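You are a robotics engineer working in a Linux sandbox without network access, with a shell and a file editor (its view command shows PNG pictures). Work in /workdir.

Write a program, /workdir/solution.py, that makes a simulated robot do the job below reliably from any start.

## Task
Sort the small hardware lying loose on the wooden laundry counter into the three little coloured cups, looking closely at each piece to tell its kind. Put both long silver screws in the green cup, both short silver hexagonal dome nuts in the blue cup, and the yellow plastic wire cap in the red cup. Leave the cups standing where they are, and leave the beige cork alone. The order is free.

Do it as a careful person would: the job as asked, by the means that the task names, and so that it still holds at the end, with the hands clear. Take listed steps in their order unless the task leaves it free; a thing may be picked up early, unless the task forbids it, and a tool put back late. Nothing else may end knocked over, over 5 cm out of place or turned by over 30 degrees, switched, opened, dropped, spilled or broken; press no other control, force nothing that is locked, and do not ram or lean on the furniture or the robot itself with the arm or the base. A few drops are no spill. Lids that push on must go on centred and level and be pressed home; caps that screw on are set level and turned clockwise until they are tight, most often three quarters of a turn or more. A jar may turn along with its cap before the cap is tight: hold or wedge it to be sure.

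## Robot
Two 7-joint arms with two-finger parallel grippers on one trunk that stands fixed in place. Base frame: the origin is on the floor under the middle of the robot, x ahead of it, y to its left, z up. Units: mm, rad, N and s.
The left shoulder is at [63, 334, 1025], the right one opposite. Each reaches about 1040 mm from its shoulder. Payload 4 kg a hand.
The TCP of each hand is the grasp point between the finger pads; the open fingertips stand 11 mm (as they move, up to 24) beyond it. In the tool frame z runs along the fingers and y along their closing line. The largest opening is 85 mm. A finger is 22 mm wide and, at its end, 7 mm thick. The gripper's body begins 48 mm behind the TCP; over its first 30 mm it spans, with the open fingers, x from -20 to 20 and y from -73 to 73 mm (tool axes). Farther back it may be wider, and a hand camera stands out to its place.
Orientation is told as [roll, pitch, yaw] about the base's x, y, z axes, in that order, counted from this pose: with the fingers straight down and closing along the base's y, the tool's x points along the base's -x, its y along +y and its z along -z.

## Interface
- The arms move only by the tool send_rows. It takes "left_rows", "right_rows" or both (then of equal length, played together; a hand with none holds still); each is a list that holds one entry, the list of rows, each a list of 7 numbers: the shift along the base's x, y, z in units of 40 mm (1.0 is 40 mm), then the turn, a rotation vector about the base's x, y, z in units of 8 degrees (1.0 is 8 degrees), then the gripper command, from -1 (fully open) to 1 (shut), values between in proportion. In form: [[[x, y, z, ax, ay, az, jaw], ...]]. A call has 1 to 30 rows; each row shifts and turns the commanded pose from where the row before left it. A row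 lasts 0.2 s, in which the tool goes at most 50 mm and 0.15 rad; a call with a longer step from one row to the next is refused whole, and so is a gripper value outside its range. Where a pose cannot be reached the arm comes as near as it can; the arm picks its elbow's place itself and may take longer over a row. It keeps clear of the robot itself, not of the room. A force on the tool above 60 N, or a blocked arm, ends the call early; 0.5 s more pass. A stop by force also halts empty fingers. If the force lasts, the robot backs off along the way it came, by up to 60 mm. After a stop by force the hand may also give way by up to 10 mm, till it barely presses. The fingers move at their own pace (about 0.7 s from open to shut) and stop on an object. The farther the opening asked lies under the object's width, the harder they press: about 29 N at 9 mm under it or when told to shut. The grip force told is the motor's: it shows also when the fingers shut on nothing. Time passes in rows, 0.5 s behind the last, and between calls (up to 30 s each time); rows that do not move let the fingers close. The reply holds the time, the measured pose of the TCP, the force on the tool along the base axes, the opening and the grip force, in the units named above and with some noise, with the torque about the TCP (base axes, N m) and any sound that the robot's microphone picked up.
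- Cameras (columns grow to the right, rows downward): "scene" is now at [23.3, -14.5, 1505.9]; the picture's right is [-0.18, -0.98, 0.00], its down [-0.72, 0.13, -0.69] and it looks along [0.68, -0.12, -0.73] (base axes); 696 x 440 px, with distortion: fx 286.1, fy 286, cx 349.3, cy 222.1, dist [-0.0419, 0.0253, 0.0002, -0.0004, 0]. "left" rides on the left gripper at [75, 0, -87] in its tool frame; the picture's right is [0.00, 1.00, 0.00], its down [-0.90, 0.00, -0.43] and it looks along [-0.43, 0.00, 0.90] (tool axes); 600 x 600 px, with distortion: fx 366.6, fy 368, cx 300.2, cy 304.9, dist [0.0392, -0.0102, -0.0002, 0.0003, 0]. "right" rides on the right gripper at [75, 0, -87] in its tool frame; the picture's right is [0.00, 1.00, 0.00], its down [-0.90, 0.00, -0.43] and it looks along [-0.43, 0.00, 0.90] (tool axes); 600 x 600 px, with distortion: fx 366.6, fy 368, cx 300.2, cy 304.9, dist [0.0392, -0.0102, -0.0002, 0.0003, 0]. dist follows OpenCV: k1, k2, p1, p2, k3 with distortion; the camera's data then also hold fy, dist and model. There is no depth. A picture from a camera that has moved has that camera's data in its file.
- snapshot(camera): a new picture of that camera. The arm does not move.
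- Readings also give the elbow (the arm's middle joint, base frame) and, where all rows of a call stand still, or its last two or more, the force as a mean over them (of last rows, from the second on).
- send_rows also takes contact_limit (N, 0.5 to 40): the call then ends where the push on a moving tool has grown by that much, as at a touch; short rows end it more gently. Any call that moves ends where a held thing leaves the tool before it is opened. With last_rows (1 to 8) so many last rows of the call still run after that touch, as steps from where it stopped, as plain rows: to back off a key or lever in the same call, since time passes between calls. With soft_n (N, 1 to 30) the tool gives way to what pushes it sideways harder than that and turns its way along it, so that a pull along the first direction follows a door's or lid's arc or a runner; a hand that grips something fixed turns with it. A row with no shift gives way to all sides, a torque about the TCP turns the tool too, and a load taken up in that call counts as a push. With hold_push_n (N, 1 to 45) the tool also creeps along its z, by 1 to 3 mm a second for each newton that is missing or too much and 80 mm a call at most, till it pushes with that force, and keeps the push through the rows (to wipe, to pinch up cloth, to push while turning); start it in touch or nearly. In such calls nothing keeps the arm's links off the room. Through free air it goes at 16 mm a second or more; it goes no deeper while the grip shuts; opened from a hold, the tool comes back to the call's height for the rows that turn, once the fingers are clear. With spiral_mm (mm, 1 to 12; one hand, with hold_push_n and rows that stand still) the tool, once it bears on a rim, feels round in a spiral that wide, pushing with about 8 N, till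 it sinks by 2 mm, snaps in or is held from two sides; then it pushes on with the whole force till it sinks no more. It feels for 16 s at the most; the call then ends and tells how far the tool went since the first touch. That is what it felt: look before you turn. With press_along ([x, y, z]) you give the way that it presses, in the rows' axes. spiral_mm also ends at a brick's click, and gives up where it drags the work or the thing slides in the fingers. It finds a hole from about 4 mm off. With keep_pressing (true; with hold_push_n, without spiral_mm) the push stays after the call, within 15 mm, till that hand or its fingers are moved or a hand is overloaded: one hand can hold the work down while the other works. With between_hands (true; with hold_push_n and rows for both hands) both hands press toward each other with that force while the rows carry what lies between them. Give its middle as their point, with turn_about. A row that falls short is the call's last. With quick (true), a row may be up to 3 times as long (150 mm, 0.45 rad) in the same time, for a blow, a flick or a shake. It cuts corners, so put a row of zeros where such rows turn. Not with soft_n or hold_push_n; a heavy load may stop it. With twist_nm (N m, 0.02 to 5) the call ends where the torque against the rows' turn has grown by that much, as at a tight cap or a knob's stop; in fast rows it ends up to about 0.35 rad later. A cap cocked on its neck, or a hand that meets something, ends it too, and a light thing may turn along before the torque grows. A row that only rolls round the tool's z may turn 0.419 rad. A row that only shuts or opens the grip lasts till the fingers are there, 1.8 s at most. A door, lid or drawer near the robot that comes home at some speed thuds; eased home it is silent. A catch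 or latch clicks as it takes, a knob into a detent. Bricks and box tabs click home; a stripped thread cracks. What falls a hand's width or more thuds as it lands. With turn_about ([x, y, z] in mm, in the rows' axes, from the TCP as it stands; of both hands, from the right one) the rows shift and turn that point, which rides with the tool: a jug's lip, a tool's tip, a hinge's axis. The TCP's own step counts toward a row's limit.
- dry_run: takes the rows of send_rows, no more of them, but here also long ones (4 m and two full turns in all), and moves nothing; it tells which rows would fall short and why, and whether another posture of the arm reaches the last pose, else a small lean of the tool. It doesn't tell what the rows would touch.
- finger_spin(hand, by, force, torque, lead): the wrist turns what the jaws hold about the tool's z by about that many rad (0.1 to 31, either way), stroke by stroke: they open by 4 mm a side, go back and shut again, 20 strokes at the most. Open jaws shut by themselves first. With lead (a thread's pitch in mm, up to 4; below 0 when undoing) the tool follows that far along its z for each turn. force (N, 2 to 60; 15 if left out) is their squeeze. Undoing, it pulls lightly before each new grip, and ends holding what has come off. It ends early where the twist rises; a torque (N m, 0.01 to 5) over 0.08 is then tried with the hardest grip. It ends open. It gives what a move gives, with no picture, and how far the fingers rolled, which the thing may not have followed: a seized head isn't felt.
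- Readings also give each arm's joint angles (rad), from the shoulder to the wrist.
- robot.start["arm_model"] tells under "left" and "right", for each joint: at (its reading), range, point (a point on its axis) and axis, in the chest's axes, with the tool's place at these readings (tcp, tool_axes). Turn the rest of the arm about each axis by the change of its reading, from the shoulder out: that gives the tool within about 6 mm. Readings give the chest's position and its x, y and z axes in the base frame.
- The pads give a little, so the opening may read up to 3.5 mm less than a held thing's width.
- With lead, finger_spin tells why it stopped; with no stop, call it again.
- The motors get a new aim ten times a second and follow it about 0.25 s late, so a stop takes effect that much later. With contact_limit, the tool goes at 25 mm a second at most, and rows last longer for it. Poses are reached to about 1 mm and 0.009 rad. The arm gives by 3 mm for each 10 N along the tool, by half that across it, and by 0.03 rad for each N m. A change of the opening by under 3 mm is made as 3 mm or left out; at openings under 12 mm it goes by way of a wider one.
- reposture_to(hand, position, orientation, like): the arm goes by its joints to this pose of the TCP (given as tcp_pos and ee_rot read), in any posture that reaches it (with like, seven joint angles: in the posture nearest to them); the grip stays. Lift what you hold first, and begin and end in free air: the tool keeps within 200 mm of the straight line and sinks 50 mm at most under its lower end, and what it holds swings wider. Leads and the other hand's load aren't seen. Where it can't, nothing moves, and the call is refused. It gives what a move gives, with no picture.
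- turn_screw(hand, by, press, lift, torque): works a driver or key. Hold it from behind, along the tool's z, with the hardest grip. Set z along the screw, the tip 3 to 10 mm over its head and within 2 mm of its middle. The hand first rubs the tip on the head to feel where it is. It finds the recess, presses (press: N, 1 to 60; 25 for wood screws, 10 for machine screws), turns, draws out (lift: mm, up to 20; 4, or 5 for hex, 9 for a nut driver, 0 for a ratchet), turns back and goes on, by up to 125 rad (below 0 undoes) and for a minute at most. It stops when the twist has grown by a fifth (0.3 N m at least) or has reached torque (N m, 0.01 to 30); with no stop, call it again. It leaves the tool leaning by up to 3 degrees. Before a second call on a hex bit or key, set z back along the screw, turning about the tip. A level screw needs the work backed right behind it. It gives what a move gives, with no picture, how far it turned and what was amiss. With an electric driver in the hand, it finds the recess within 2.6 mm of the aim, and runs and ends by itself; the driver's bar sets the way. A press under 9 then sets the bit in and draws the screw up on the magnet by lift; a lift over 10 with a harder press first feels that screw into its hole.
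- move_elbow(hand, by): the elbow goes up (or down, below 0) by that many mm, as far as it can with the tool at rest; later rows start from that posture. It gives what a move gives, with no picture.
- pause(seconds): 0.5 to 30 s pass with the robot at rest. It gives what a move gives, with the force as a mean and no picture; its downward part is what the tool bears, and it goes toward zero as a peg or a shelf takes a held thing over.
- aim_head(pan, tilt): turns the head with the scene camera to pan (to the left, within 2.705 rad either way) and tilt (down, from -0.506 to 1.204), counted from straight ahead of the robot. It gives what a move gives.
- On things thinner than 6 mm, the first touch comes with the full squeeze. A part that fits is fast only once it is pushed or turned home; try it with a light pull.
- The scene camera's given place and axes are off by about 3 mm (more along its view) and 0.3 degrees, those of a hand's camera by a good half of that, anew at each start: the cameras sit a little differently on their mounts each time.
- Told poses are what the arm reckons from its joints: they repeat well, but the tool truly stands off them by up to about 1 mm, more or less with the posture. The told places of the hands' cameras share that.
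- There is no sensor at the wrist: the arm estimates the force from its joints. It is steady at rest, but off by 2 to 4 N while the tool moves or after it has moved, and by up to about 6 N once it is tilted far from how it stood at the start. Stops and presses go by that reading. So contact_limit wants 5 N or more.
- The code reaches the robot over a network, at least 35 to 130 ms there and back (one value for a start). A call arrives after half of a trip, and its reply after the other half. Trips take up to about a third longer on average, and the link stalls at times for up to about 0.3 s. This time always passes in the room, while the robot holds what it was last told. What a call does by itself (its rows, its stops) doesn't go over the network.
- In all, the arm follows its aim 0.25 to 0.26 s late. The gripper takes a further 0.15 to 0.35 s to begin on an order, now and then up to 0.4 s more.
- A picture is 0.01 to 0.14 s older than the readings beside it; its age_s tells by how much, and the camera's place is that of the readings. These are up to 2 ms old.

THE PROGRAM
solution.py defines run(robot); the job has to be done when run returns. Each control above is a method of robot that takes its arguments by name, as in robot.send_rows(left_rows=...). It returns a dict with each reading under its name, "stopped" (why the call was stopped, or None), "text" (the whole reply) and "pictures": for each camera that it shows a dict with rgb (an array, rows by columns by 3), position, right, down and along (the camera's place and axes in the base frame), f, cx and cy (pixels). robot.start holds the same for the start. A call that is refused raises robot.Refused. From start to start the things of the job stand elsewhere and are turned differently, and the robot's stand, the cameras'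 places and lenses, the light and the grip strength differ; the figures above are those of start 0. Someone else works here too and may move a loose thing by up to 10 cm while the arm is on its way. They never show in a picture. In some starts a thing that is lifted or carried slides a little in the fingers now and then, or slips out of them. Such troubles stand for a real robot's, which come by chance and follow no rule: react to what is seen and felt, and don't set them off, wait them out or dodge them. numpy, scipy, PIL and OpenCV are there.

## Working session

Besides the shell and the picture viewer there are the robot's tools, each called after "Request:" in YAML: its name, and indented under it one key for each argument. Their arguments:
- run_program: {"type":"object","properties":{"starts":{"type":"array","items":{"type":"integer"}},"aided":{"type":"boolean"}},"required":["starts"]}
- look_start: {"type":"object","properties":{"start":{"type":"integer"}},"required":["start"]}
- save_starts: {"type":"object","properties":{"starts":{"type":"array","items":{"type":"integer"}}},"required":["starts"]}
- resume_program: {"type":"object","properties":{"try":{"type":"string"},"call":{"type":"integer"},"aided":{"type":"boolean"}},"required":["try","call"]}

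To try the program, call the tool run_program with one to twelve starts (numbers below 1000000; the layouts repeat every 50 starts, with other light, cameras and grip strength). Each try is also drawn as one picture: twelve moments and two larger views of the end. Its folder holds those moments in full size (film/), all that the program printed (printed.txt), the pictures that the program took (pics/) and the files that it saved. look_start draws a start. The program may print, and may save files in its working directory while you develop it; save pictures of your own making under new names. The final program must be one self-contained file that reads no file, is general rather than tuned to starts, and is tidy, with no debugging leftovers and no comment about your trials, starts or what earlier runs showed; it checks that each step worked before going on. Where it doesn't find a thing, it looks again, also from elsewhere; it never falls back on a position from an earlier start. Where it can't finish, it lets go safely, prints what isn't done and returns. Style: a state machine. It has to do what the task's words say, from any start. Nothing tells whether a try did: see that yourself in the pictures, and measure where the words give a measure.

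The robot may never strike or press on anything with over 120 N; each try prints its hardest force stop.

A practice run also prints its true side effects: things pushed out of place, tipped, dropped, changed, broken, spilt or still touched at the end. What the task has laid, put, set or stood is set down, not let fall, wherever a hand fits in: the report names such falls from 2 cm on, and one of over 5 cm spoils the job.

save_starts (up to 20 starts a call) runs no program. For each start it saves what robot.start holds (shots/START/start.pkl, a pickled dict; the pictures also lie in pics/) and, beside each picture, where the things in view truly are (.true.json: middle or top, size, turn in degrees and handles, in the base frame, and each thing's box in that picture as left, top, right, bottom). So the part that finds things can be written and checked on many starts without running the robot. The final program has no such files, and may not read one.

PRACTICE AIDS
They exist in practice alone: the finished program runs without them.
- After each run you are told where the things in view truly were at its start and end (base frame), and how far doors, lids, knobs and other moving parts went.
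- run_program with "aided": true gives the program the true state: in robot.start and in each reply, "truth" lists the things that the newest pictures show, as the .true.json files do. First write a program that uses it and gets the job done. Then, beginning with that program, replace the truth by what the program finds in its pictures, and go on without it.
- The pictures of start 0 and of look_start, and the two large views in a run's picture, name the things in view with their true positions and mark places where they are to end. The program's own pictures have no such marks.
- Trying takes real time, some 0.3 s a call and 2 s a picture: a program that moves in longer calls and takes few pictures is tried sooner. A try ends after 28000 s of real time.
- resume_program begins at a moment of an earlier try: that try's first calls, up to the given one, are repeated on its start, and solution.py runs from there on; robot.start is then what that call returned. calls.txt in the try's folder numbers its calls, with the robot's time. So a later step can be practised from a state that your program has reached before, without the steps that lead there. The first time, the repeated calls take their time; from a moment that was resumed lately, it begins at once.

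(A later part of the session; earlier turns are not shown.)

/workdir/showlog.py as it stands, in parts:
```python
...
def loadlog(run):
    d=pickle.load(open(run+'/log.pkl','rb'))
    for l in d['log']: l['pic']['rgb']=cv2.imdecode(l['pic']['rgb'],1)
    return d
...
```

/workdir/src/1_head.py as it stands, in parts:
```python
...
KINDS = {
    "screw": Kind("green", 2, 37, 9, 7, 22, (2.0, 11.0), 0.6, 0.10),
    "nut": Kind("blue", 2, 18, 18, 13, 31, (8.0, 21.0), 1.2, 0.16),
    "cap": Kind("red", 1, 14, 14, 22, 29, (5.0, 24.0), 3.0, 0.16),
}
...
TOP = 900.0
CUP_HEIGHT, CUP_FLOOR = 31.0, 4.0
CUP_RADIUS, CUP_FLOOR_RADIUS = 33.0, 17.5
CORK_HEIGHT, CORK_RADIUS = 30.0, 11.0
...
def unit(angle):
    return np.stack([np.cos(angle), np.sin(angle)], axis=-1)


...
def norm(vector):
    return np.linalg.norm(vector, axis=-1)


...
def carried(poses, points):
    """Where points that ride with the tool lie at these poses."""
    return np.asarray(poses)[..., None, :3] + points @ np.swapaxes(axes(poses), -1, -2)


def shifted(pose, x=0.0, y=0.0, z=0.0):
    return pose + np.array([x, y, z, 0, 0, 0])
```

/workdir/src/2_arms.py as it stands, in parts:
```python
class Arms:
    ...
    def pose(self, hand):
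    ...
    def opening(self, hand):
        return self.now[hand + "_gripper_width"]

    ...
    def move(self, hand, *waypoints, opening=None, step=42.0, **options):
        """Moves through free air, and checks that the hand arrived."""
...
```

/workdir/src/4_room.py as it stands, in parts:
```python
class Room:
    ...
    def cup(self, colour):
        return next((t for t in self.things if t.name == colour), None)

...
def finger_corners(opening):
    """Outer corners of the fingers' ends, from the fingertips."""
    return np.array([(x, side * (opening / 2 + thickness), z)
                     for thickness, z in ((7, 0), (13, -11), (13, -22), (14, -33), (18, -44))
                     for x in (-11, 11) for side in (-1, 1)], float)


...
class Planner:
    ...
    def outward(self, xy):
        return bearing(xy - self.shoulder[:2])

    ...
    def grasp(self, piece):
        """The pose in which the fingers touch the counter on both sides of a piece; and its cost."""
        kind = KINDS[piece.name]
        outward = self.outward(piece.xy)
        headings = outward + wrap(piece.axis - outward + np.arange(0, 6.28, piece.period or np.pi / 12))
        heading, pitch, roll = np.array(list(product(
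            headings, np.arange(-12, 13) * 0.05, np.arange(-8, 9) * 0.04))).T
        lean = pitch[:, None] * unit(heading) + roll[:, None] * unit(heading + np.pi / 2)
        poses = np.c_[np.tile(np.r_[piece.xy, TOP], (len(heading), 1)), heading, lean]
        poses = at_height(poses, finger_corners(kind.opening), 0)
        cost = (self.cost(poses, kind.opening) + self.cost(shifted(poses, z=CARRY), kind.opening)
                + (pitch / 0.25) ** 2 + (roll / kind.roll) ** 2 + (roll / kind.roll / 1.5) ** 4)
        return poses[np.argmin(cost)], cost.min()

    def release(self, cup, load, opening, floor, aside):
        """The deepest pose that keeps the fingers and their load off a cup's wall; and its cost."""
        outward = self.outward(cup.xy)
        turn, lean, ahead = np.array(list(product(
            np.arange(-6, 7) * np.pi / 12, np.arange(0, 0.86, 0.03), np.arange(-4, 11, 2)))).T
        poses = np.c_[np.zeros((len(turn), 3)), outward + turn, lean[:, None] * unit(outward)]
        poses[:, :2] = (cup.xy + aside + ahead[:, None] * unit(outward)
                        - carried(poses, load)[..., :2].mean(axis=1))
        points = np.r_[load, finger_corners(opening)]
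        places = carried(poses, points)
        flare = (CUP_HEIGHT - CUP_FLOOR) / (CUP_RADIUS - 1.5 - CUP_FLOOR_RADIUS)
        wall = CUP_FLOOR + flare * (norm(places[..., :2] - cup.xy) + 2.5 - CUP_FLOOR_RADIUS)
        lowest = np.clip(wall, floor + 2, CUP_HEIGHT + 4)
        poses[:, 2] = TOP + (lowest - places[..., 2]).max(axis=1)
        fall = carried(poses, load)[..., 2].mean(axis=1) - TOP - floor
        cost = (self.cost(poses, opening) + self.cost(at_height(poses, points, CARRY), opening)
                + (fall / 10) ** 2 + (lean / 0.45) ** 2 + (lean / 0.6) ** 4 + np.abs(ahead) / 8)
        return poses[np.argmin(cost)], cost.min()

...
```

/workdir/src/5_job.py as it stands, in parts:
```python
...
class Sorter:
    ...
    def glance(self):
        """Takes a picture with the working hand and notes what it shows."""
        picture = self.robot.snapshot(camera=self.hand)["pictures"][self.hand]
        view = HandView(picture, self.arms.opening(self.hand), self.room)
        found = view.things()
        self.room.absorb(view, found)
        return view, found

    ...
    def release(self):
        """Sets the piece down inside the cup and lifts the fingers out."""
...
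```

```bash
cd /workdir; cat src/5_job.py src/9_dev.py; cat geo.py showlog.py tr.py mont.py
```

```text
class State(Enum):
    PREPARE = auto()
    SURVEY = auto()
    CHOOSE = auto()
    INSPECT = auto()
    APPROACH = auto()
    GRASP = auto()
    CARRY = auto()
    RELEASE = auto()
    CONFIRM = auto()
    RECOVER = auto()
    FINISH = auto()


class Sorter:
    """The state machine. Each state is the method of its name, which returns the next state."""

    def __init__(self, robot):
        self.robot = robot
        self.arms = Arms(robot)
        self.room = None
        self.hand = None        # the hand that is over the counter
        self.piece = None
        self.goal = None        # the planned pose of the next grasp or release
        self.load = None        # outline of the held piece, from the fingertips
        self.sorted = {name: 0 for name in KINDS}
        self.surveys = 0
        self.tries = 0

    def run(self):
        state = State.PREPARE
        while state is not State.FINISH:
            try:
                state = getattr(self, state.name.lower())()
            except (Hindered, self.robot.Refused) as trouble:
                print(f"{state.name.lower()}: {trouble}")
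                state = State.FINISH if state is State.RECOVER else State.RECOVER
        self.finish()

    # Moving and looking.

    def rise(self):
        """Takes the working hand up to travel height."""
        pose = self.arms.pose(self.hand)
        if pose[2] < TOP + TRAVEL - 5:
            clear = shifted(pose, z=max(TOP + CARRY - pose[2], 0))
            planner = Planner(self.room, self.hand)
            self.arms.move(self.hand, clear, planner.raised(clear, self.arms.asked[self.hand]))

    def park(self):
        if self.hand:
            self.rise()
            self.arms.move(self.hand, GATE[self.hand])
            self.arms.fold(self.hand)
            self.hand = None

    def travel(self, hand, *waypoints, opening):
        """Brings a hand to a high pose over the counter, and on, with the other one parked."""
        if hand == self.hand:
            self.rise()
        else:
            self.park()
            self.hand = hand
            waypoints = (GATE[hand], *waypoints)
        self.arms.move(hand, *waypoints, opening=opening)

    def glance(self):
        """Takes a picture with the working hand and notes what it shows."""
        picture = self.robot.snapshot(camera=self.hand)["pictures"][self.hand]
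        view = HandView(picture, self.arms.opening(self.hand), self.room)
        found = view.things()
        self.room.absorb(view, found)
        return view, found

    def look(self, xy, hand=None, height=TRAVEL):
        """Looks down on a place, with the given hand or with the one that suits."""
        plans = {h: Planner(self.room, h).view(xy, height) for h in HANDS}
        if hand is None or plans[hand][1] > Planner.IMPOSSIBLE:
            hand = min(HANDS, key=lambda h: plans[h][1] + 1.5 * (h != self.hand))
        self.travel(hand, plans[hand][0], opening=WIDE)
        return self.glance()

    # Planning.

    def outline(self, piece, pose):
        """The underside of a piece, in the frame of the hand that grips it at this pose."""
        kind = KINDS[piece.name]
        ring = unit(np.arange(8) * np.pi / 4) * [kind.length / 2, kind.width / 2]
        ring = piece.xy + ring @ np.array([unit(piece.axis), unit(piece.axis + np.pi / 2)])
        return (np.c_[ring, np.full(8, TOP)] - pose[:3]) @ axes(pose)

    def plan_release(self, hand, piece, load, opening):
        kind = KINDS[piece.name]
        cup = self.room.cup(kind.cup)
        planner = Planner(self.room, hand, cup)
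        inside = self.sorted[piece.name]
        aside = np.zeros(2)
        if piece.name == "nut":
            aside = unit(planner.outward(cup.xy)) * (-6 if inside else 5)
        return planner.release(cup, load, opening, CUP_FLOOR + kind.height * min(inside, 1), aside)

    def plan_grasp(self, piece):
        """The hand and pose that serve best to take a piece and bring it to its cup."""
        plans = []
        for hand in HANDS:
            pose, cost = Planner(self.room, hand, piece).grasp(piece)
            load = self.outline(piece, pose)
            cost += self.plan_release(hand, piece, load, KINDS[piece.name].width + 4)[1]
            plans.append((cost + 0.5 * (hand != self.hand), hand, pose))
            print("   plan", piece.name, hand, pose.round(2), round(cost, 1))  # DEV
        return min(plans, key=lambda plan: plan[0])[1:]

    def holding(self):
        low, high = KINDS[self.piece.name].held
        return self.arms.asked[self.hand] == 0 and low < self.arms.opening(self.hand) < high

    # The states.

    def prepare(self):
        """Parks both hands, with their cameras ahead, and finds the counter."""
        for hand in HANDS:
            self.arms.fold(hand)
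        self.robot.aim_head(pan=-0.15, tilt=0.72)
        self.room = Room(*counter_corners(self.robot.snapshot(camera="scene")["pictures"]["scene"]))
        return State.SURVEY

    def survey(self):
        """Looks over the whole of the counter that is within reach."""
        self.surveys += 1
        low, high = self.room.low, self.room.high
        rows = [low[0] + 70, low[0] + 270]
        for y in np.linspace(low[1] + 230, high[1] - 150, 3):
            for x in rows:
                self.look(np.array([x, y]))
            rows.reverse()
        return State.CHOOSE

    def choose(self):
        loose = [t for t in self.room.things if t.name in KINDS and self.room.cup(KINDS[t.name].cup)]
        self.tries += 1
        if not loose or self.tries > 12:
            return State.FINISH
        self.piece = max(loose, key=lambda t: t.xy[1])
        return State.INSPECT

    def inspect(self):
        """Looks at the piece from straight above to tell its kind and how it lies."""
        hand, _ = self.plan_grasp(self.piece)
        _, found = self.look(self.piece.xy, hand)
        self.piece = self.room.nearest(self.piece.name, self.piece.xy, 25)
        return State.APPROACH if self.piece in found else State.CHOOSE

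    def approach(self):
        """Hovers over the piece and checks that it is still between the fingers' ways."""
        hand, self.goal = self.plan_grasp(self.piece)
        opening = KINDS[self.piece.name].opening
        hover = shifted(self.goal, z=CARRY)
        self.travel(hand, Planner(self.room, hand).raised(hover, opening), hover, opening=opening)
        _, found = self.glance()
        seen = self.room.nearest(self.piece.name, self.piece.xy, 8)
        if seen not in found:
            return State.CHOOSE
        self.piece = seen
        self.goal[:2] = seen.xy
        return State.GRASP

    def grasp(self):
        """Touches the counter on both sides of the piece, shuts the fingers and lifts."""
        hand, kind = self.hand, KINDS[self.piece.name]
        self.arms.move(hand, shifted(self.goal, z=CARRY - 8), shifted(self.goal, z=26))
        if self.arms.feel(hand, shifted(self.goal, z=4), 5):
            raise Hindered("the fingers met something beside the " + self.piece.name)
        self.arms.feel(hand, shifted(self.goal, z=-8), 1.5)
        pose = shifted(self.arms.pose(hand), z=kind.tip_gap)
        print("   touch", (self.arms.pose(hand) - self.goal).round(2))  # DEV
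        self.arms.move(hand, pose)
        self.arms.grip(hand, 0)
        if not self.holding():
            raise Hindered(f"the fingers missed the {self.piece.name}")
        self.load = self.outline(self.piece, pose)
        self.room.things.remove(self.piece)
        self.arms.move(hand, shifted(self.goal, z=CARRY + kind.tip_gap), step=15)
        return State.CARRY

    def carry(self):
        """Carries the piece low over the counter to its cup, and checks where the cup stands."""
        hand, colour = self.hand, KINDS[self.piece.name].cup
        opening = max(self.arms.opening(hand) + 6, 13)
        self.goal, _ = self.plan_release(hand, self.piece, self.load, opening)
        hover = at_height(self.goal, np.r_[self.load, finger_corners(opening)], CARRY)
        shun = [t for t in self.room.things if t.name not in KINDS and t.name != colour]
        way = Planner(self.room, hand).route(self.arms.pose(hand), hover, opening, shun)
        self.arms.move(hand, *way, step=30)
        if not self.holding():
            raise Hindered(f"the {self.piece.name} slipped out")
        before = self.room.cup(colour)
        self.glance()
        cup = self.room.cup(colour)
        if norm(cup.xy - before.xy) > 6:
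            return State.CARRY
        self.goal[:2] += cup.xy - before.xy
        return State.RELEASE

    def release(self):
        """Sets the piece down inside the cup and lifts the fingers out."""
        hand = self.hand
        hover = self.arms.pose(hand)
        hover[:2] = self.goal[:2]
        self.arms.move(hand, hover)
        self.arms.feel(hand, self.goal, 5)
        print("   release", self.goal.round(2), (self.arms.pose(hand) - self.goal).round(2))  # DEV
        if not self.holding():
            raise Hindered(f"the {self.piece.name} slipped out")
        self.arms.grip(hand, max(self.arms.opening(hand) + 6, 13))
        self.sorted[self.piece.name] += 1
        self.arms.move(hand, hover, step=12)
        return State.CONFIRM

    def confirm(self):
        self.look(self.room.cup(KINDS[self.piece.name].cup).xy, self.hand)
        return State.CHOOSE

    def recover(self):
        here = self.arms.pose(self.hand)
        self.arms.grip(self.hand, 30)
        self.look(here[:2], self.hand)
        return State.CHOOSE

    def finish(self):
        self.park()


def run(robot):
    Sorter(robot).run()


class _Spy:
    def __init__(s, robot):
        s._r = robot; s.start = robot.start; s.Refused = robot.Refused; s.last = robot.start; s.n = 0; s.log = []; s.state = ""; s.T = {}
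    def __getattr__(s, name):
        def call(**kw):
            r = getattr(s._r, name)(**kw); s.n += 1
            if "clock" in r: s.last = r
            if "truth" in r: s.T = r["truth"]; HandView.truth = s.T
            if name == "snapshot":
                c = kw["camera"]
                s.log.append(dict(n=s.n, cam=c, pic=r["pictures"][c], truth=r.get("truth"), state=s.state,
                                  opening=s.last.get(c + "_gripper_width")))
            if name in ("send_rows", "reposture_to", "move_elbow"):
                h = kw.get("hand") or ("left" if "left_rows" in kw else "right")
                print(f"  #{s.n} {name[:4]} t{r['clock']} {h[0]} {r[h+'_tcp_pos']} w{r[h+'_gripper_width']} F{r[h+'_force']} q{np.round(r[h+'_joint angles'],2).tolist()} el{np.round(r[h+'_elbow']).tolist()}", (r["stopped"] or "")[:110],
                      [l[:150] for l in r["text"].splitlines() if "short" in l or "sound" in l or "heard" in l] or "")
            return r
        return call


def run(robot):
    import pickle
    np.set_printoptions(suppress=True, linewidth=200)
    spy = _Spy(robot)
    job = Sorter(spy)
    def wrapstate(name, f):
        def g():
            spy.state = name
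            print("STATE", name, spy.n, job.piece.name + str(job.piece.xy.round(1)) if job.piece else "")
            return f()
        return g
    for st in State:
        setattr(job, st.name.lower(), wrapstate(st.name, getattr(job, st.name.lower())))
    try:
        job.run()
    finally:
        for l in spy.log:
            l["pic"] = dict(l["pic"], rgb=cv2.imencode(".png", l["pic"]["rgb"])[1])
        pickle.dump(dict(log=spy.log, room=(job.room.low, job.room.high) if job.room else None), open("log.pkl", "wb"))
        print("END" + " " * 3000)
import json,cv2,numpy as np
class Cam:
    def __init__(s,f):
        d=json.load(open(f[:-4]+'.json'));s.d=d;s.im=cv2.imread(f)
        s.p=np.array(d['position']);s.R=np.array([d['right'],d['down'],d['along']])
        s.K=np.array([[d['f'],0,d['cx']],[0,d['fy'],d['cy']],[0,0,1]]);s.D=np.array(d['dist'],float)
    def proj(s,P):
        P=np.asarray(P,float);c=(P-s.p)@s.R.T
        x=c[...,0]/c[...,2];y=c[...,1]/c[...,2];r=x*x+y*y;k1,k2,p1,p2,k3=s.D
        g=1+k1*r+k2*r*r
        return np.stack([s.K[0,0]*(x*g+2*p1*x*y+p2*(r+2*x*x))+s.K[0,2],s.K[1,1]*(y*g+p1*(r+2*y*y)+2*p2*x*y)+s.K[1,2]],-1)
    def ray(s,uv):
        n=cv2.undistortPoints(np.array(uv,float).reshape(-1,1,2),s.K,s.D).reshape(-1,2)
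        return (np.c_[n,np.ones(len(n))]@s.R).squeeze()
    def hit(s,uv,z=900):
        r=s.ray(uv);return s.p+r*((z-s.p[2])/r[...,2])[...,None]
    def rect(s,c,half,z,res):
        a=np.arange(-half,half,res);X,Y=np.meshgrid(c[0]-a,c[1]-a,indexing='ij')
        m=s.proj(np.stack([X,Y,X*0+z],-1)).astype(np.float32)
        return cv2.remap(s.im,m[...,0],m[...,1],cv2.INTER_CUBIC)
def tri(cs,uvs):
    A=0;b=0
    for c,u in zip(cs,uvs):
        r=c.ray(u);r/=np.linalg.norm(r);M=np.eye(3)-np.outer(r,r);A=A+M;b=b+M@c.p
    return np.linalg.solve(A,b).round()
import pickle,cv2,numpy as np,sys
from mont import mont
def loadlog(run):
    d=pickle.load(open(run+'/log.pkl','rb'))
    for l in d['log']: l['pic']['rgb']=cv2.imdecode(l['pic']['rgb'],1)
    return d
if __name__=='__main__':
    d=loadlog(sys.argv[1]);st=sys.argv[2].split(',');ims=[]
    for l in d['log']:
        if l['state'] in st or str(l['n']) in st:
            im=l['pic']['rgb'][:,:,::-1].copy()
            if len(sys.argv)>3: im=im[130:430,150:450].copy()
            else: im=cv2.resize(im,None,fx=.6,fy=.6,interpolation=cv2.INTER_AREA)
            cv2.putText(im,f"{l['n']} {l['state']}",(3,15),0,0.5,(255,255,255),1);ims.append(im)
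    cv2.imwrite('v/a.png',mont(ims,5))
import json,pickle,sys,glob
def truth(s):
    T={}
    for c in ['scene','left','right']:
        for t in json.load(open(f'shots/{s}/pics/000_{c}.true.json'))['things']:
            T[(t['name'],tuple(t['centre']))]=t
    return list(T.values())
if __name__=='__main__':
  for s in range(30):
    d=pickle.load(open(f'shots/{s}/start.pkl','rb'))
    print('==',s,d['left_tcp_pos'],d['left_ee_rot'],d['right_tcp_pos'],d['right_ee_rot'],d['head pan, tilt'],d['chest position'])
    for t in sorted(truth(s),key=lambda t:t['name']):
        if 'drawer' in t['name'] or t['centre'][2]>1100: continue
        print('   ',t['name'],t['centre'],t.get('size'),t.get('yaw'),t.get('tilt'))
import cv2,numpy as np,sys
def mont(ims,cols,scale=1.0):
    ims=[cv2.resize(i,None,fx=scale,fy=scale,interpolation=cv2.INTER_AREA if scale<1 else cv2.INTER_CUBIC) if scale!=1 else i for i in ims]
    h=max(i.shape[0] for i in ims);w=max(i.shape[1] for i in ims)
    rows=(len(ims)+cols-1)//cols
    M=np.zeros((rows*h,cols*w,3),np.uint8)
    for k,i in enumerate(ims):
        M[k//cols*h:k//cols*h+i.shape[0],k%cols*w:k%cols*w+i.shape[1]]=i
    return M
```

```bash
cd /workdir; python3 showlog.py runs/008_start11 SURVEY,INSPECT,APPROACH,CARRY,CONFIRM; python3 -c "
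from showlog import *
d=loadlog('runs/008_start11')
print(len(d['log']), d['room'])
for l in d['log']: print(l['n'],l['cam'],l['state'],l['opening'],l['pic']['position'])
for t in d['log'][3]['truth']: print(t)
"; nproc
```

```text
27 (array([ 443., -684.]), array([1084.,  292.]))
4 scene PREPARE None [  27.2  -12.5 1514.1]
6 right SURVEY 85.1 [ 512.2 -453.8 1171.3]
8 right SURVEY 85.1 [ 713.6 -453.3 1171.3]
10 right SURVEY 85.1 [ 712.1 -155.5 1172. ]
12 right SURVEY 85.1 [ 511.8 -154.9 1172. ]
14 right SURVEY 85.1 [ 513.7  142.7 1171.2]
16 right SURVEY 85.1 [ 713.5  141.3 1178.1]
18 right INSPECT 85.1 [ 486.4  120.5 1172.6]
20 right APPROACH 30.8 [ 529.8  183.3 1050.7]
28 right CARRY 15.6 [ 828.4   45.8 1077.2]
35 right CONFIRM 85.1 [ 810.8   -3.6 1178.7]
37 right INSPECT 84.9 [ 468.3  -25.8 1171.2]
39 right APPROACH 22.3 [ 525.1   25.  1050.2]
47 right CARRY 4.8 [ 801.8  -70.1 1055.9]
54 right CONFIRM 85.1 [ 809.6 -140.9 1176.4]
56 right INSPECT 85.1 [ 719.7  -65.3 1172. ]
58 right APPROACH 29.7 [ 782.   -44.1 1057.6]
66 right CARRY 12.4 [ 665.7   80.2 1056.2]
73 right CONFIRM 84.9 [ 604.    38.5 1170.5]
77 left INSPECT 85.1 [ 648.9  161.6 1172.3]
79 left APPROACH 22.1 [ 693.8   98.5 1051.1]
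87 left CARRY 4.8 [ 827.6 -128.9 1085.3]
94 left CONFIRM 85.1 [ 787.3 -104.  1176.2]
96 left INSPECT 85.1 [ 590.7 -220.1 1163.3]
98 left APPROACH 31.3 [ 619.9 -254.2 1070.2]
106 left CARRY 15.2 [ 841.8    8.5 1081. ]
113 left CONFIRM 85.1 [ 809.9   20.2 1178. ]
{'name': 'wood screw', 'centre': [469.0, -26.0, 903.0], 'size': [9.0, 37.0, 9.0], 'yaw': -48.0, 'tilt': 4, 'foot_top_z': [898.0, 909.0]}
{'name': 'muffin cup', 'centre': [839.0, -135.0, 916.0], 'size': [66.0, 57.0, 31.0], 'yaw': 127.0, 'tilt': 0, 'foot_top_z': [900.0, 931.0]}
{'name': 'wood screw', 'centre': [649.0, 161.0, 903.0], 'size': [9.0, 37.0, 9.0], 'yaw': 36.0, 'tilt': 4, 'foot_top_z': [898.0, 909.0]}
{'name': 'cap nut', 'centre': [590.0, -220.0, 906.0], 'size': [16.0, 18.0, 13.0], 'yaw': 103.0, 'tilt': 0, 'foot_top_z': [900.0, 913.0]}
{'name': 'muffin cup', 'centre': [838.0, 8.0, 916.0], 'size': [66.0, 57.0, 31.0], 'yaw': 145.0, 'tilt': 0, 'foot_top_z': [900.0, 931.0]}
{'name': 'cap nut', 'centre': [488.0, 120.0, 906.0], 'size': [16.0, 18.0, 13.0], 'yaw': -34.0, 'tilt': 0, 'foot_top_z': [900.0, 913.0]}
{'name': 'wire cap', 'centre': [721.0, -66.0, 911.0], 'size': [14.0, 14.0, 22.0], 'yaw': -26.0, 'tilt': 0, 'foot_top_z': [900.0, 922.0]}
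{'name': 'muffin cup', 'centre': [603.0, 38.0, 916.0], 'size': [66.0, 57.0, 31.0], 'yaw': -130.0, 'tilt': 0, 'foot_top_z': [900.0, 931.0]}
{'name': 'tea towel', 'centre': [900.0, -300.0, 1257.0], 'corners': [[876.0, -155.0, 1215.0], [892.0, -435.0, 1172.0], [916.0, -448.0, 1198.0], [913.0, -159.0, 1337.0]], 'top_z': 1365.0, 'own_corners': [[915.0, -446.0, 1171.0], [916.0, -176.0, 1146.0], [874.0, -158.0, 1161.0], [892.0, -434.0, 1145.0]], 'lies_open': 0.15}
{'name': 'peg drawer', 'centre': [683.0, -205.0, 735.0], 'handles': [[430.0, -205.0, 761.0]], 'moves': 'slides', 'axis': [-1.0, 0.0, 0.0], 'now': 0.0, 'shut_open': [0.0, 450.0]}
{'name': 'rechargeable battery', 'centre': [720.0, -471.0, 907.0], 'size': [14.0, 50.0, 14.0], 'yaw': 90.0, 'tilt': 9, 'foot_top_z': [899.0, 915.0]}
{'name': 'iron heat dial', 'centre': [960.0, 55.0, 979.0], 'handles': [[960.0, 55.0, 980.0]], 'moves': 'turns', 'axis': [0.0, 0.0, -1.0], 'pivot': [960.0, 55.0, 974.0], 'now': 0.0, 'shut_open': [0.0, 270.0]}
{'name': 'iron cord', 'centre': [1007.0, -202.0, 913.0], 'corners': [[954.0, -109.0, 932.0], [1060.0, -275.0, 905.0], [1079.0, -272.0, 932.0], [960.0, -102.0, 949.0]], 'top_z': 949.0}
{'name': 'empty root soda can', 'centre': [560.0, -510.0, 961.0], 'size': [66.0, 66.0, 122.0], 'yaw': 120.0, 'tilt': 0, 'foot_top_z': [900.0, 1022.0]}
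{'name': 'rechargeable battery', 'centre': [720.0, -506.0, 907.0], 'size': [14.0, 50.0, 14.0], 'yaw': 98.0, 'tilt': 9, 'foot_top_z': [899.0, 915.0]}
{'name': 'iron', 'centre': [960.0, 41.0, 976.0], 'size': [280.0, 115.0, 151.0], 'yaw': 90.0, 'tilt': 0, 'foot_top_z': [900.0, 1051.0], 'handles': [[960.0, 50.0, 1029.0]]}
2
```

View /workdir/v/a.png

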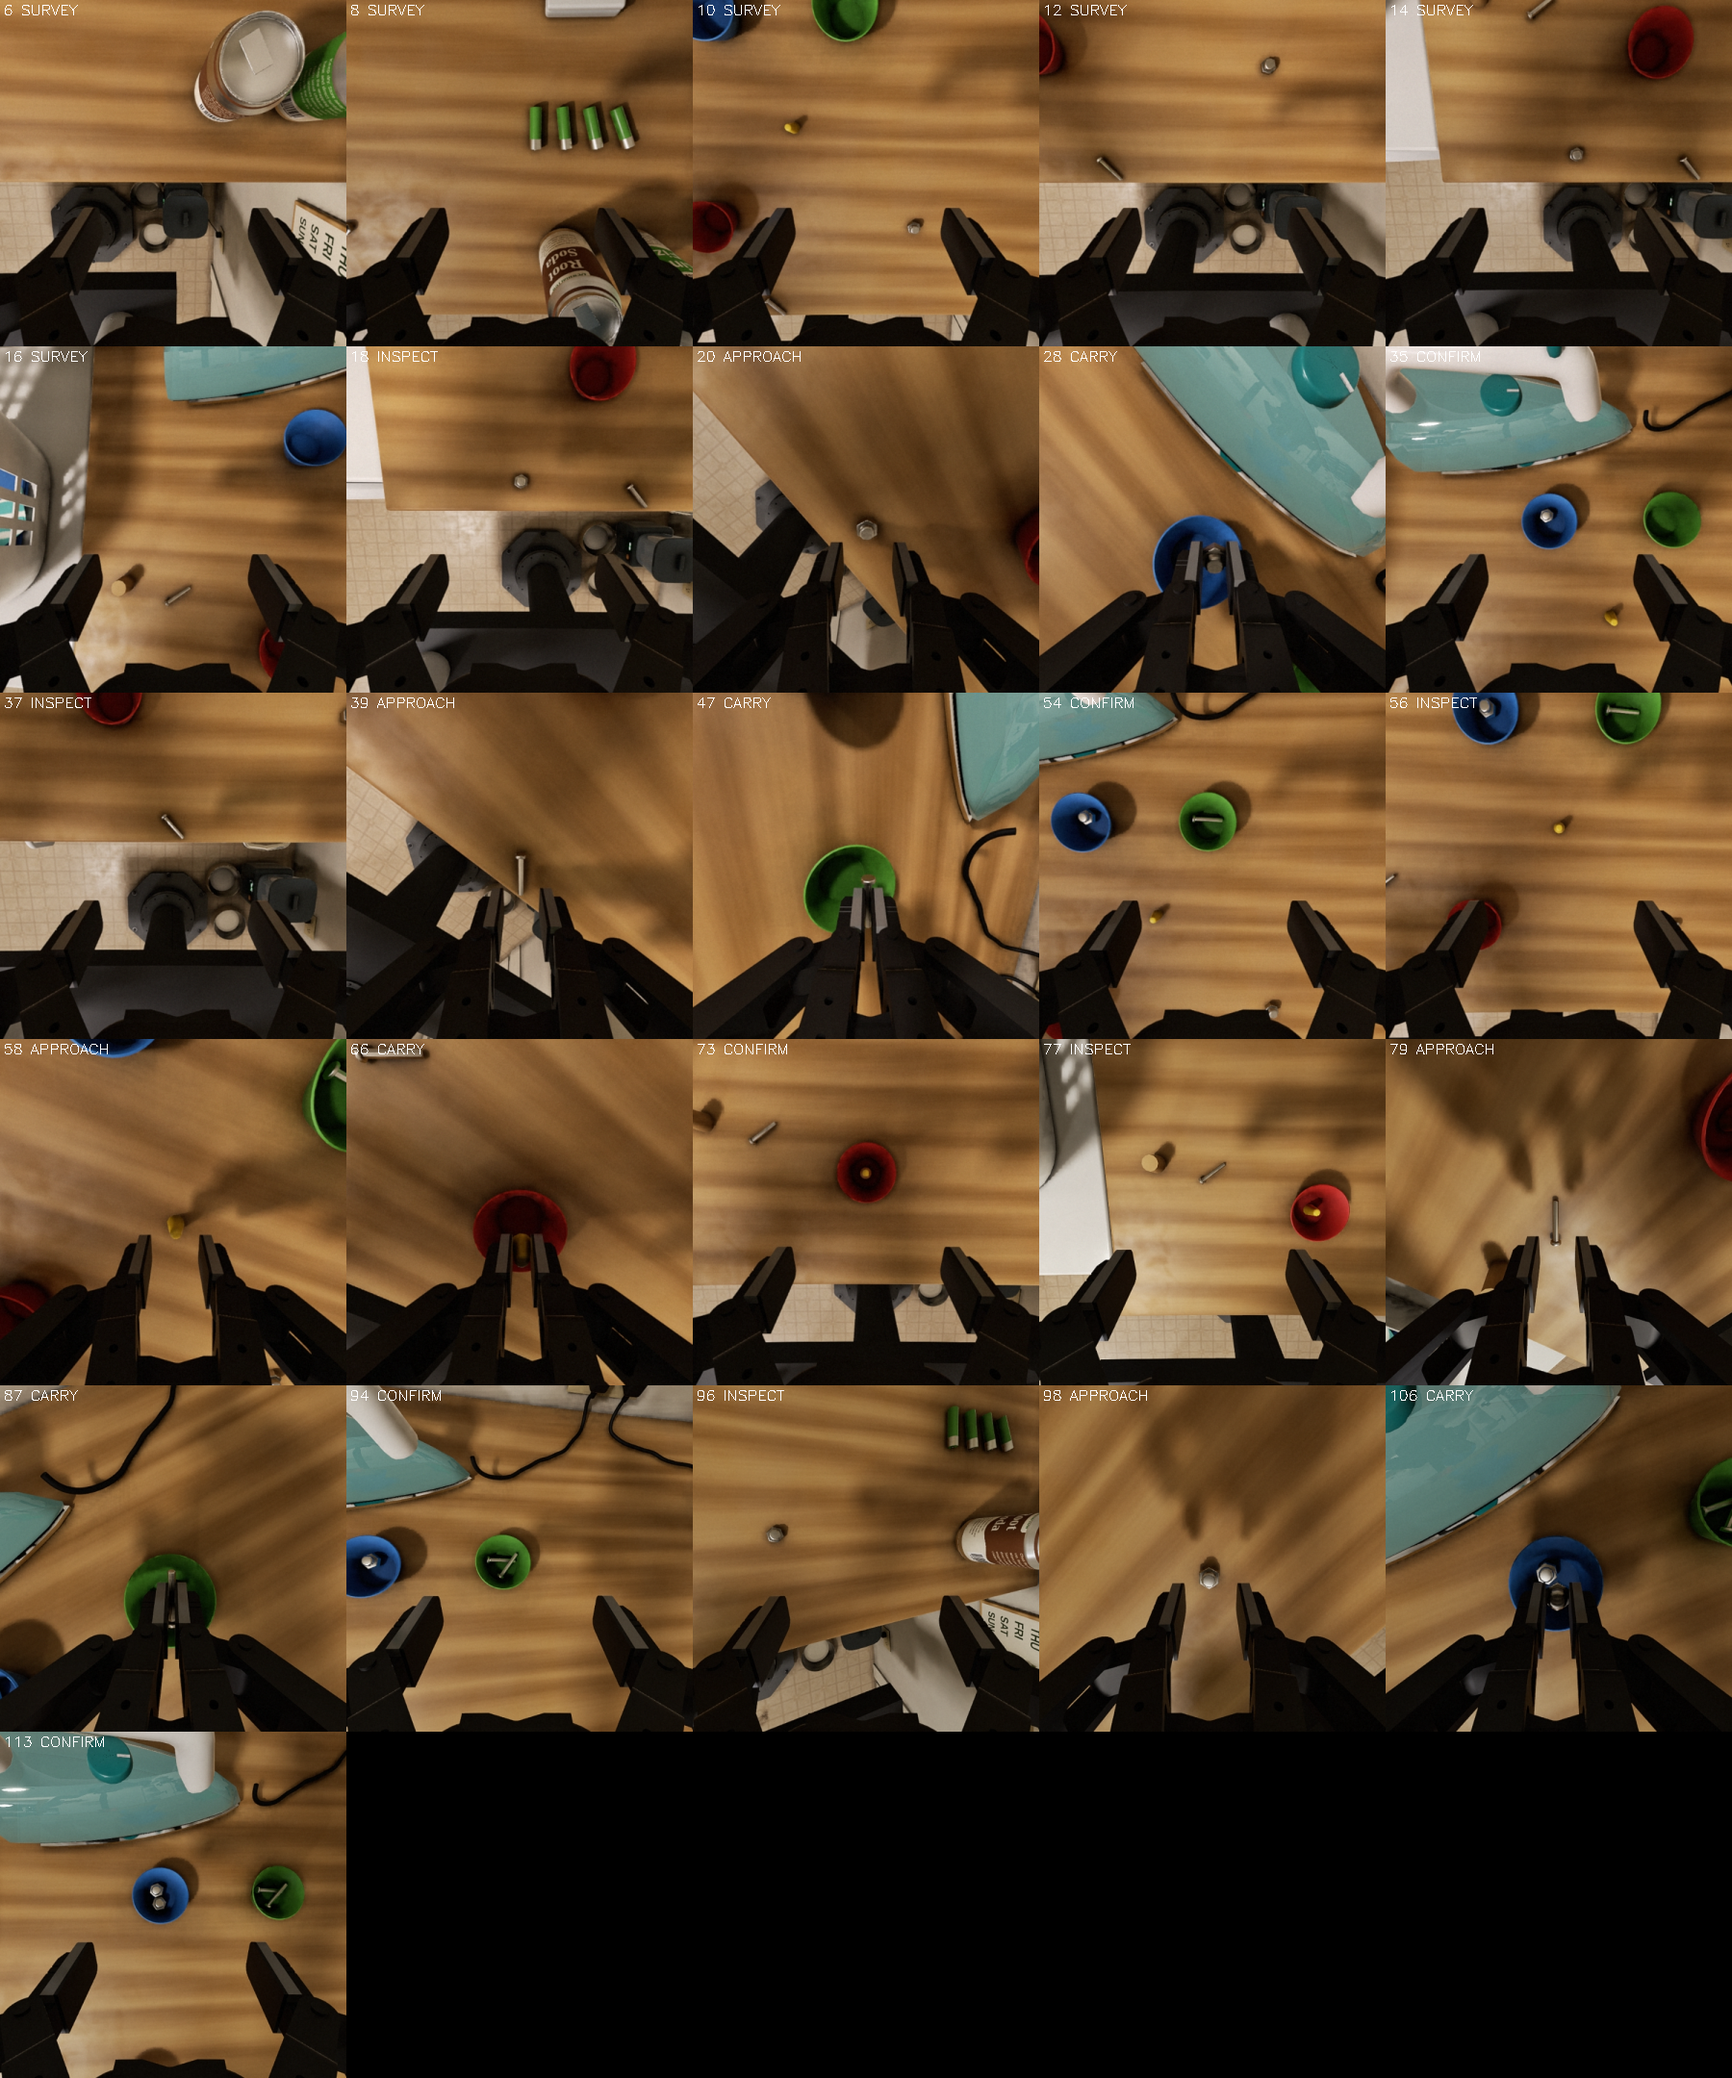

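```bash
cd /workdir/src; python3 - <<'E'
import re
def sub(f,a,b):
    s=open(f).read(); assert s.count(a)==1,(f,a,s.count(a)); open(f,'w').write(s.replace(a,b))
sub('1_head.py','31, (8.0, 21.0), 1.2, 0.16)','31, (8.0, 21.0), 2.5, 0.16)')
sub('1_head.py','29, (5.0, 24.0), 3.0, 0.16)','29, (5.0, 24.0), 5.0, 0.16)')
sub('1_head.py','CUP_RADIUS, CUP_FLOOR_RADIUS = 33.0, 17.5','CUP_RADIUS = 33.0\nCUP_ROOM, CUP_FLARE = 13.8, 0.4         # safely free radius on its floor, and its growth with height')
sub('4_room.py','''    return np.array([(x, side * (opening / 2 + thickness), z)
                     for thickness, z in ((7, 0), (13, -11), (13, -22), (14, -33), (18, -44))
                     for x in (-11, 11) for side in (-1, 1)], float)
''','''    return np.array([(x, side * (opening / 2 + np.interp(up, (0, 11, 22, 33, 44), (7, 13, 13, 14, 18))), -up)
                     for up in (0, 4, 8, 11, 15, 19, 24, 33, 44) for x in (-11, 11) for side in (-1, 1)])
''')
sub('4_room.py','''        poses = np.c_[np.tile(np.r_[piece.xy, TOP], (len(heading), 1)), heading, lean]
''','''        past = np.clip(14 * pitch, -5, 5)       # a leaning finger grips with its lower corner
        poses = np.c_[piece.xy + past[:, None] * unit(heading), np.zeros(len(heading)), heading, lean]
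''')
sub('4_room.py','def release(self, cup, load, opening, floor, aside):','def release(self, cup, load, opening, floor):')
sub('4_room.py','np.arange(-4, 11, 2)','np.arange(-6, 11, 1.5)')
sub('4_room.py','''        poses[:, :2] = (cup.xy + aside + ahead[:, None] * unit(outward)
                        - carried(poses, load)[..., :2].mean(axis=1))
''','''        poses[:, :2] = cup.xy + ahead[:, None] * unit(outward) - carried(poses, load)[..., :2].mean(axis=1)
''')
sub('4_room.py','''        flare = (CUP_HEIGHT - CUP_FLOOR) / (CUP_RADIUS - 1.5 - CUP_FLOOR_RADIUS)
        wall = CUP_FLOOR + flare * (norm(places[..., :2] - cup.xy) + 2.5 - CUP_FLOOR_RADIUS)
        lowest = np.clip(wall, floor + 2, CUP_HEIGHT + 4)
''','''        wall = CUP_FLOOR + (norm(places[..., :2] - cup.xy) - CUP_ROOM) / CUP_FLARE
        lowest = np.clip(wall, floor + 1.5, CUP_HEIGHT + 3)
''')
sub('5_job.py','''        inside = self.sorted[piece.name]
        aside = np.zeros(2)
        if piece.name == "nut":
            aside = unit(planner.outward(cup.xy)) * (-6 if inside else 5)
        return planner.release(cup, load, opening, CUP_FLOOR + kind.height * min(inside, 1), aside)
''','''        return planner.release(cup, load, opening, CUP_FLOOR + kind.height * min(self.sorted[piece.name], 1))
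''')
sub('5_job.py','KINDS[piece.name].width + 4)','max(KINDS[piece.name].width + 2, 13))')
sub('5_job.py','''        self.piece = seen
        self.goal[:2] = seen.xy
''','''        self.goal[:2] += seen.xy - self.piece.xy
        self.piece = seen
''')
sub('5_job.py','pose = shifted(self.arms.pose(hand), z=kind.tip_gap)','pose = shifted(self.arms.pose(hand), z=max(kind.tip_gap - (self.goal[2] - TOP), 0.6))')
s=open('5_job.py').read().replace('max(self.arms.opening(hand) + 6, 13)','max(self.arms.opening(hand) + 4.5, 13)')
s=s.replace('''(self.arms.pose(hand) - self.goal).round(2))  # DEV
        if not self.holding''','''(self.arms.pose(hand) - self.goal).round(2), "fall", (carried(self.arms.pose(hand), self.load)[:, 2].mean() - TOP - 4).round(1))  # DEV
        if not self.holding''')
s=s.replace('''        self.arms.move(hand, hover, step=12)
''','''        self.arms.move(hand, hover, step=12)
        self.glance()
''')
open('5_job.py','w').write(s)
E
cat 1_head.py 2_arms.py 3_truth.py 4_room.py 5_job.py 9_dev.py > ../solution.py
```

```text
(no output)
```

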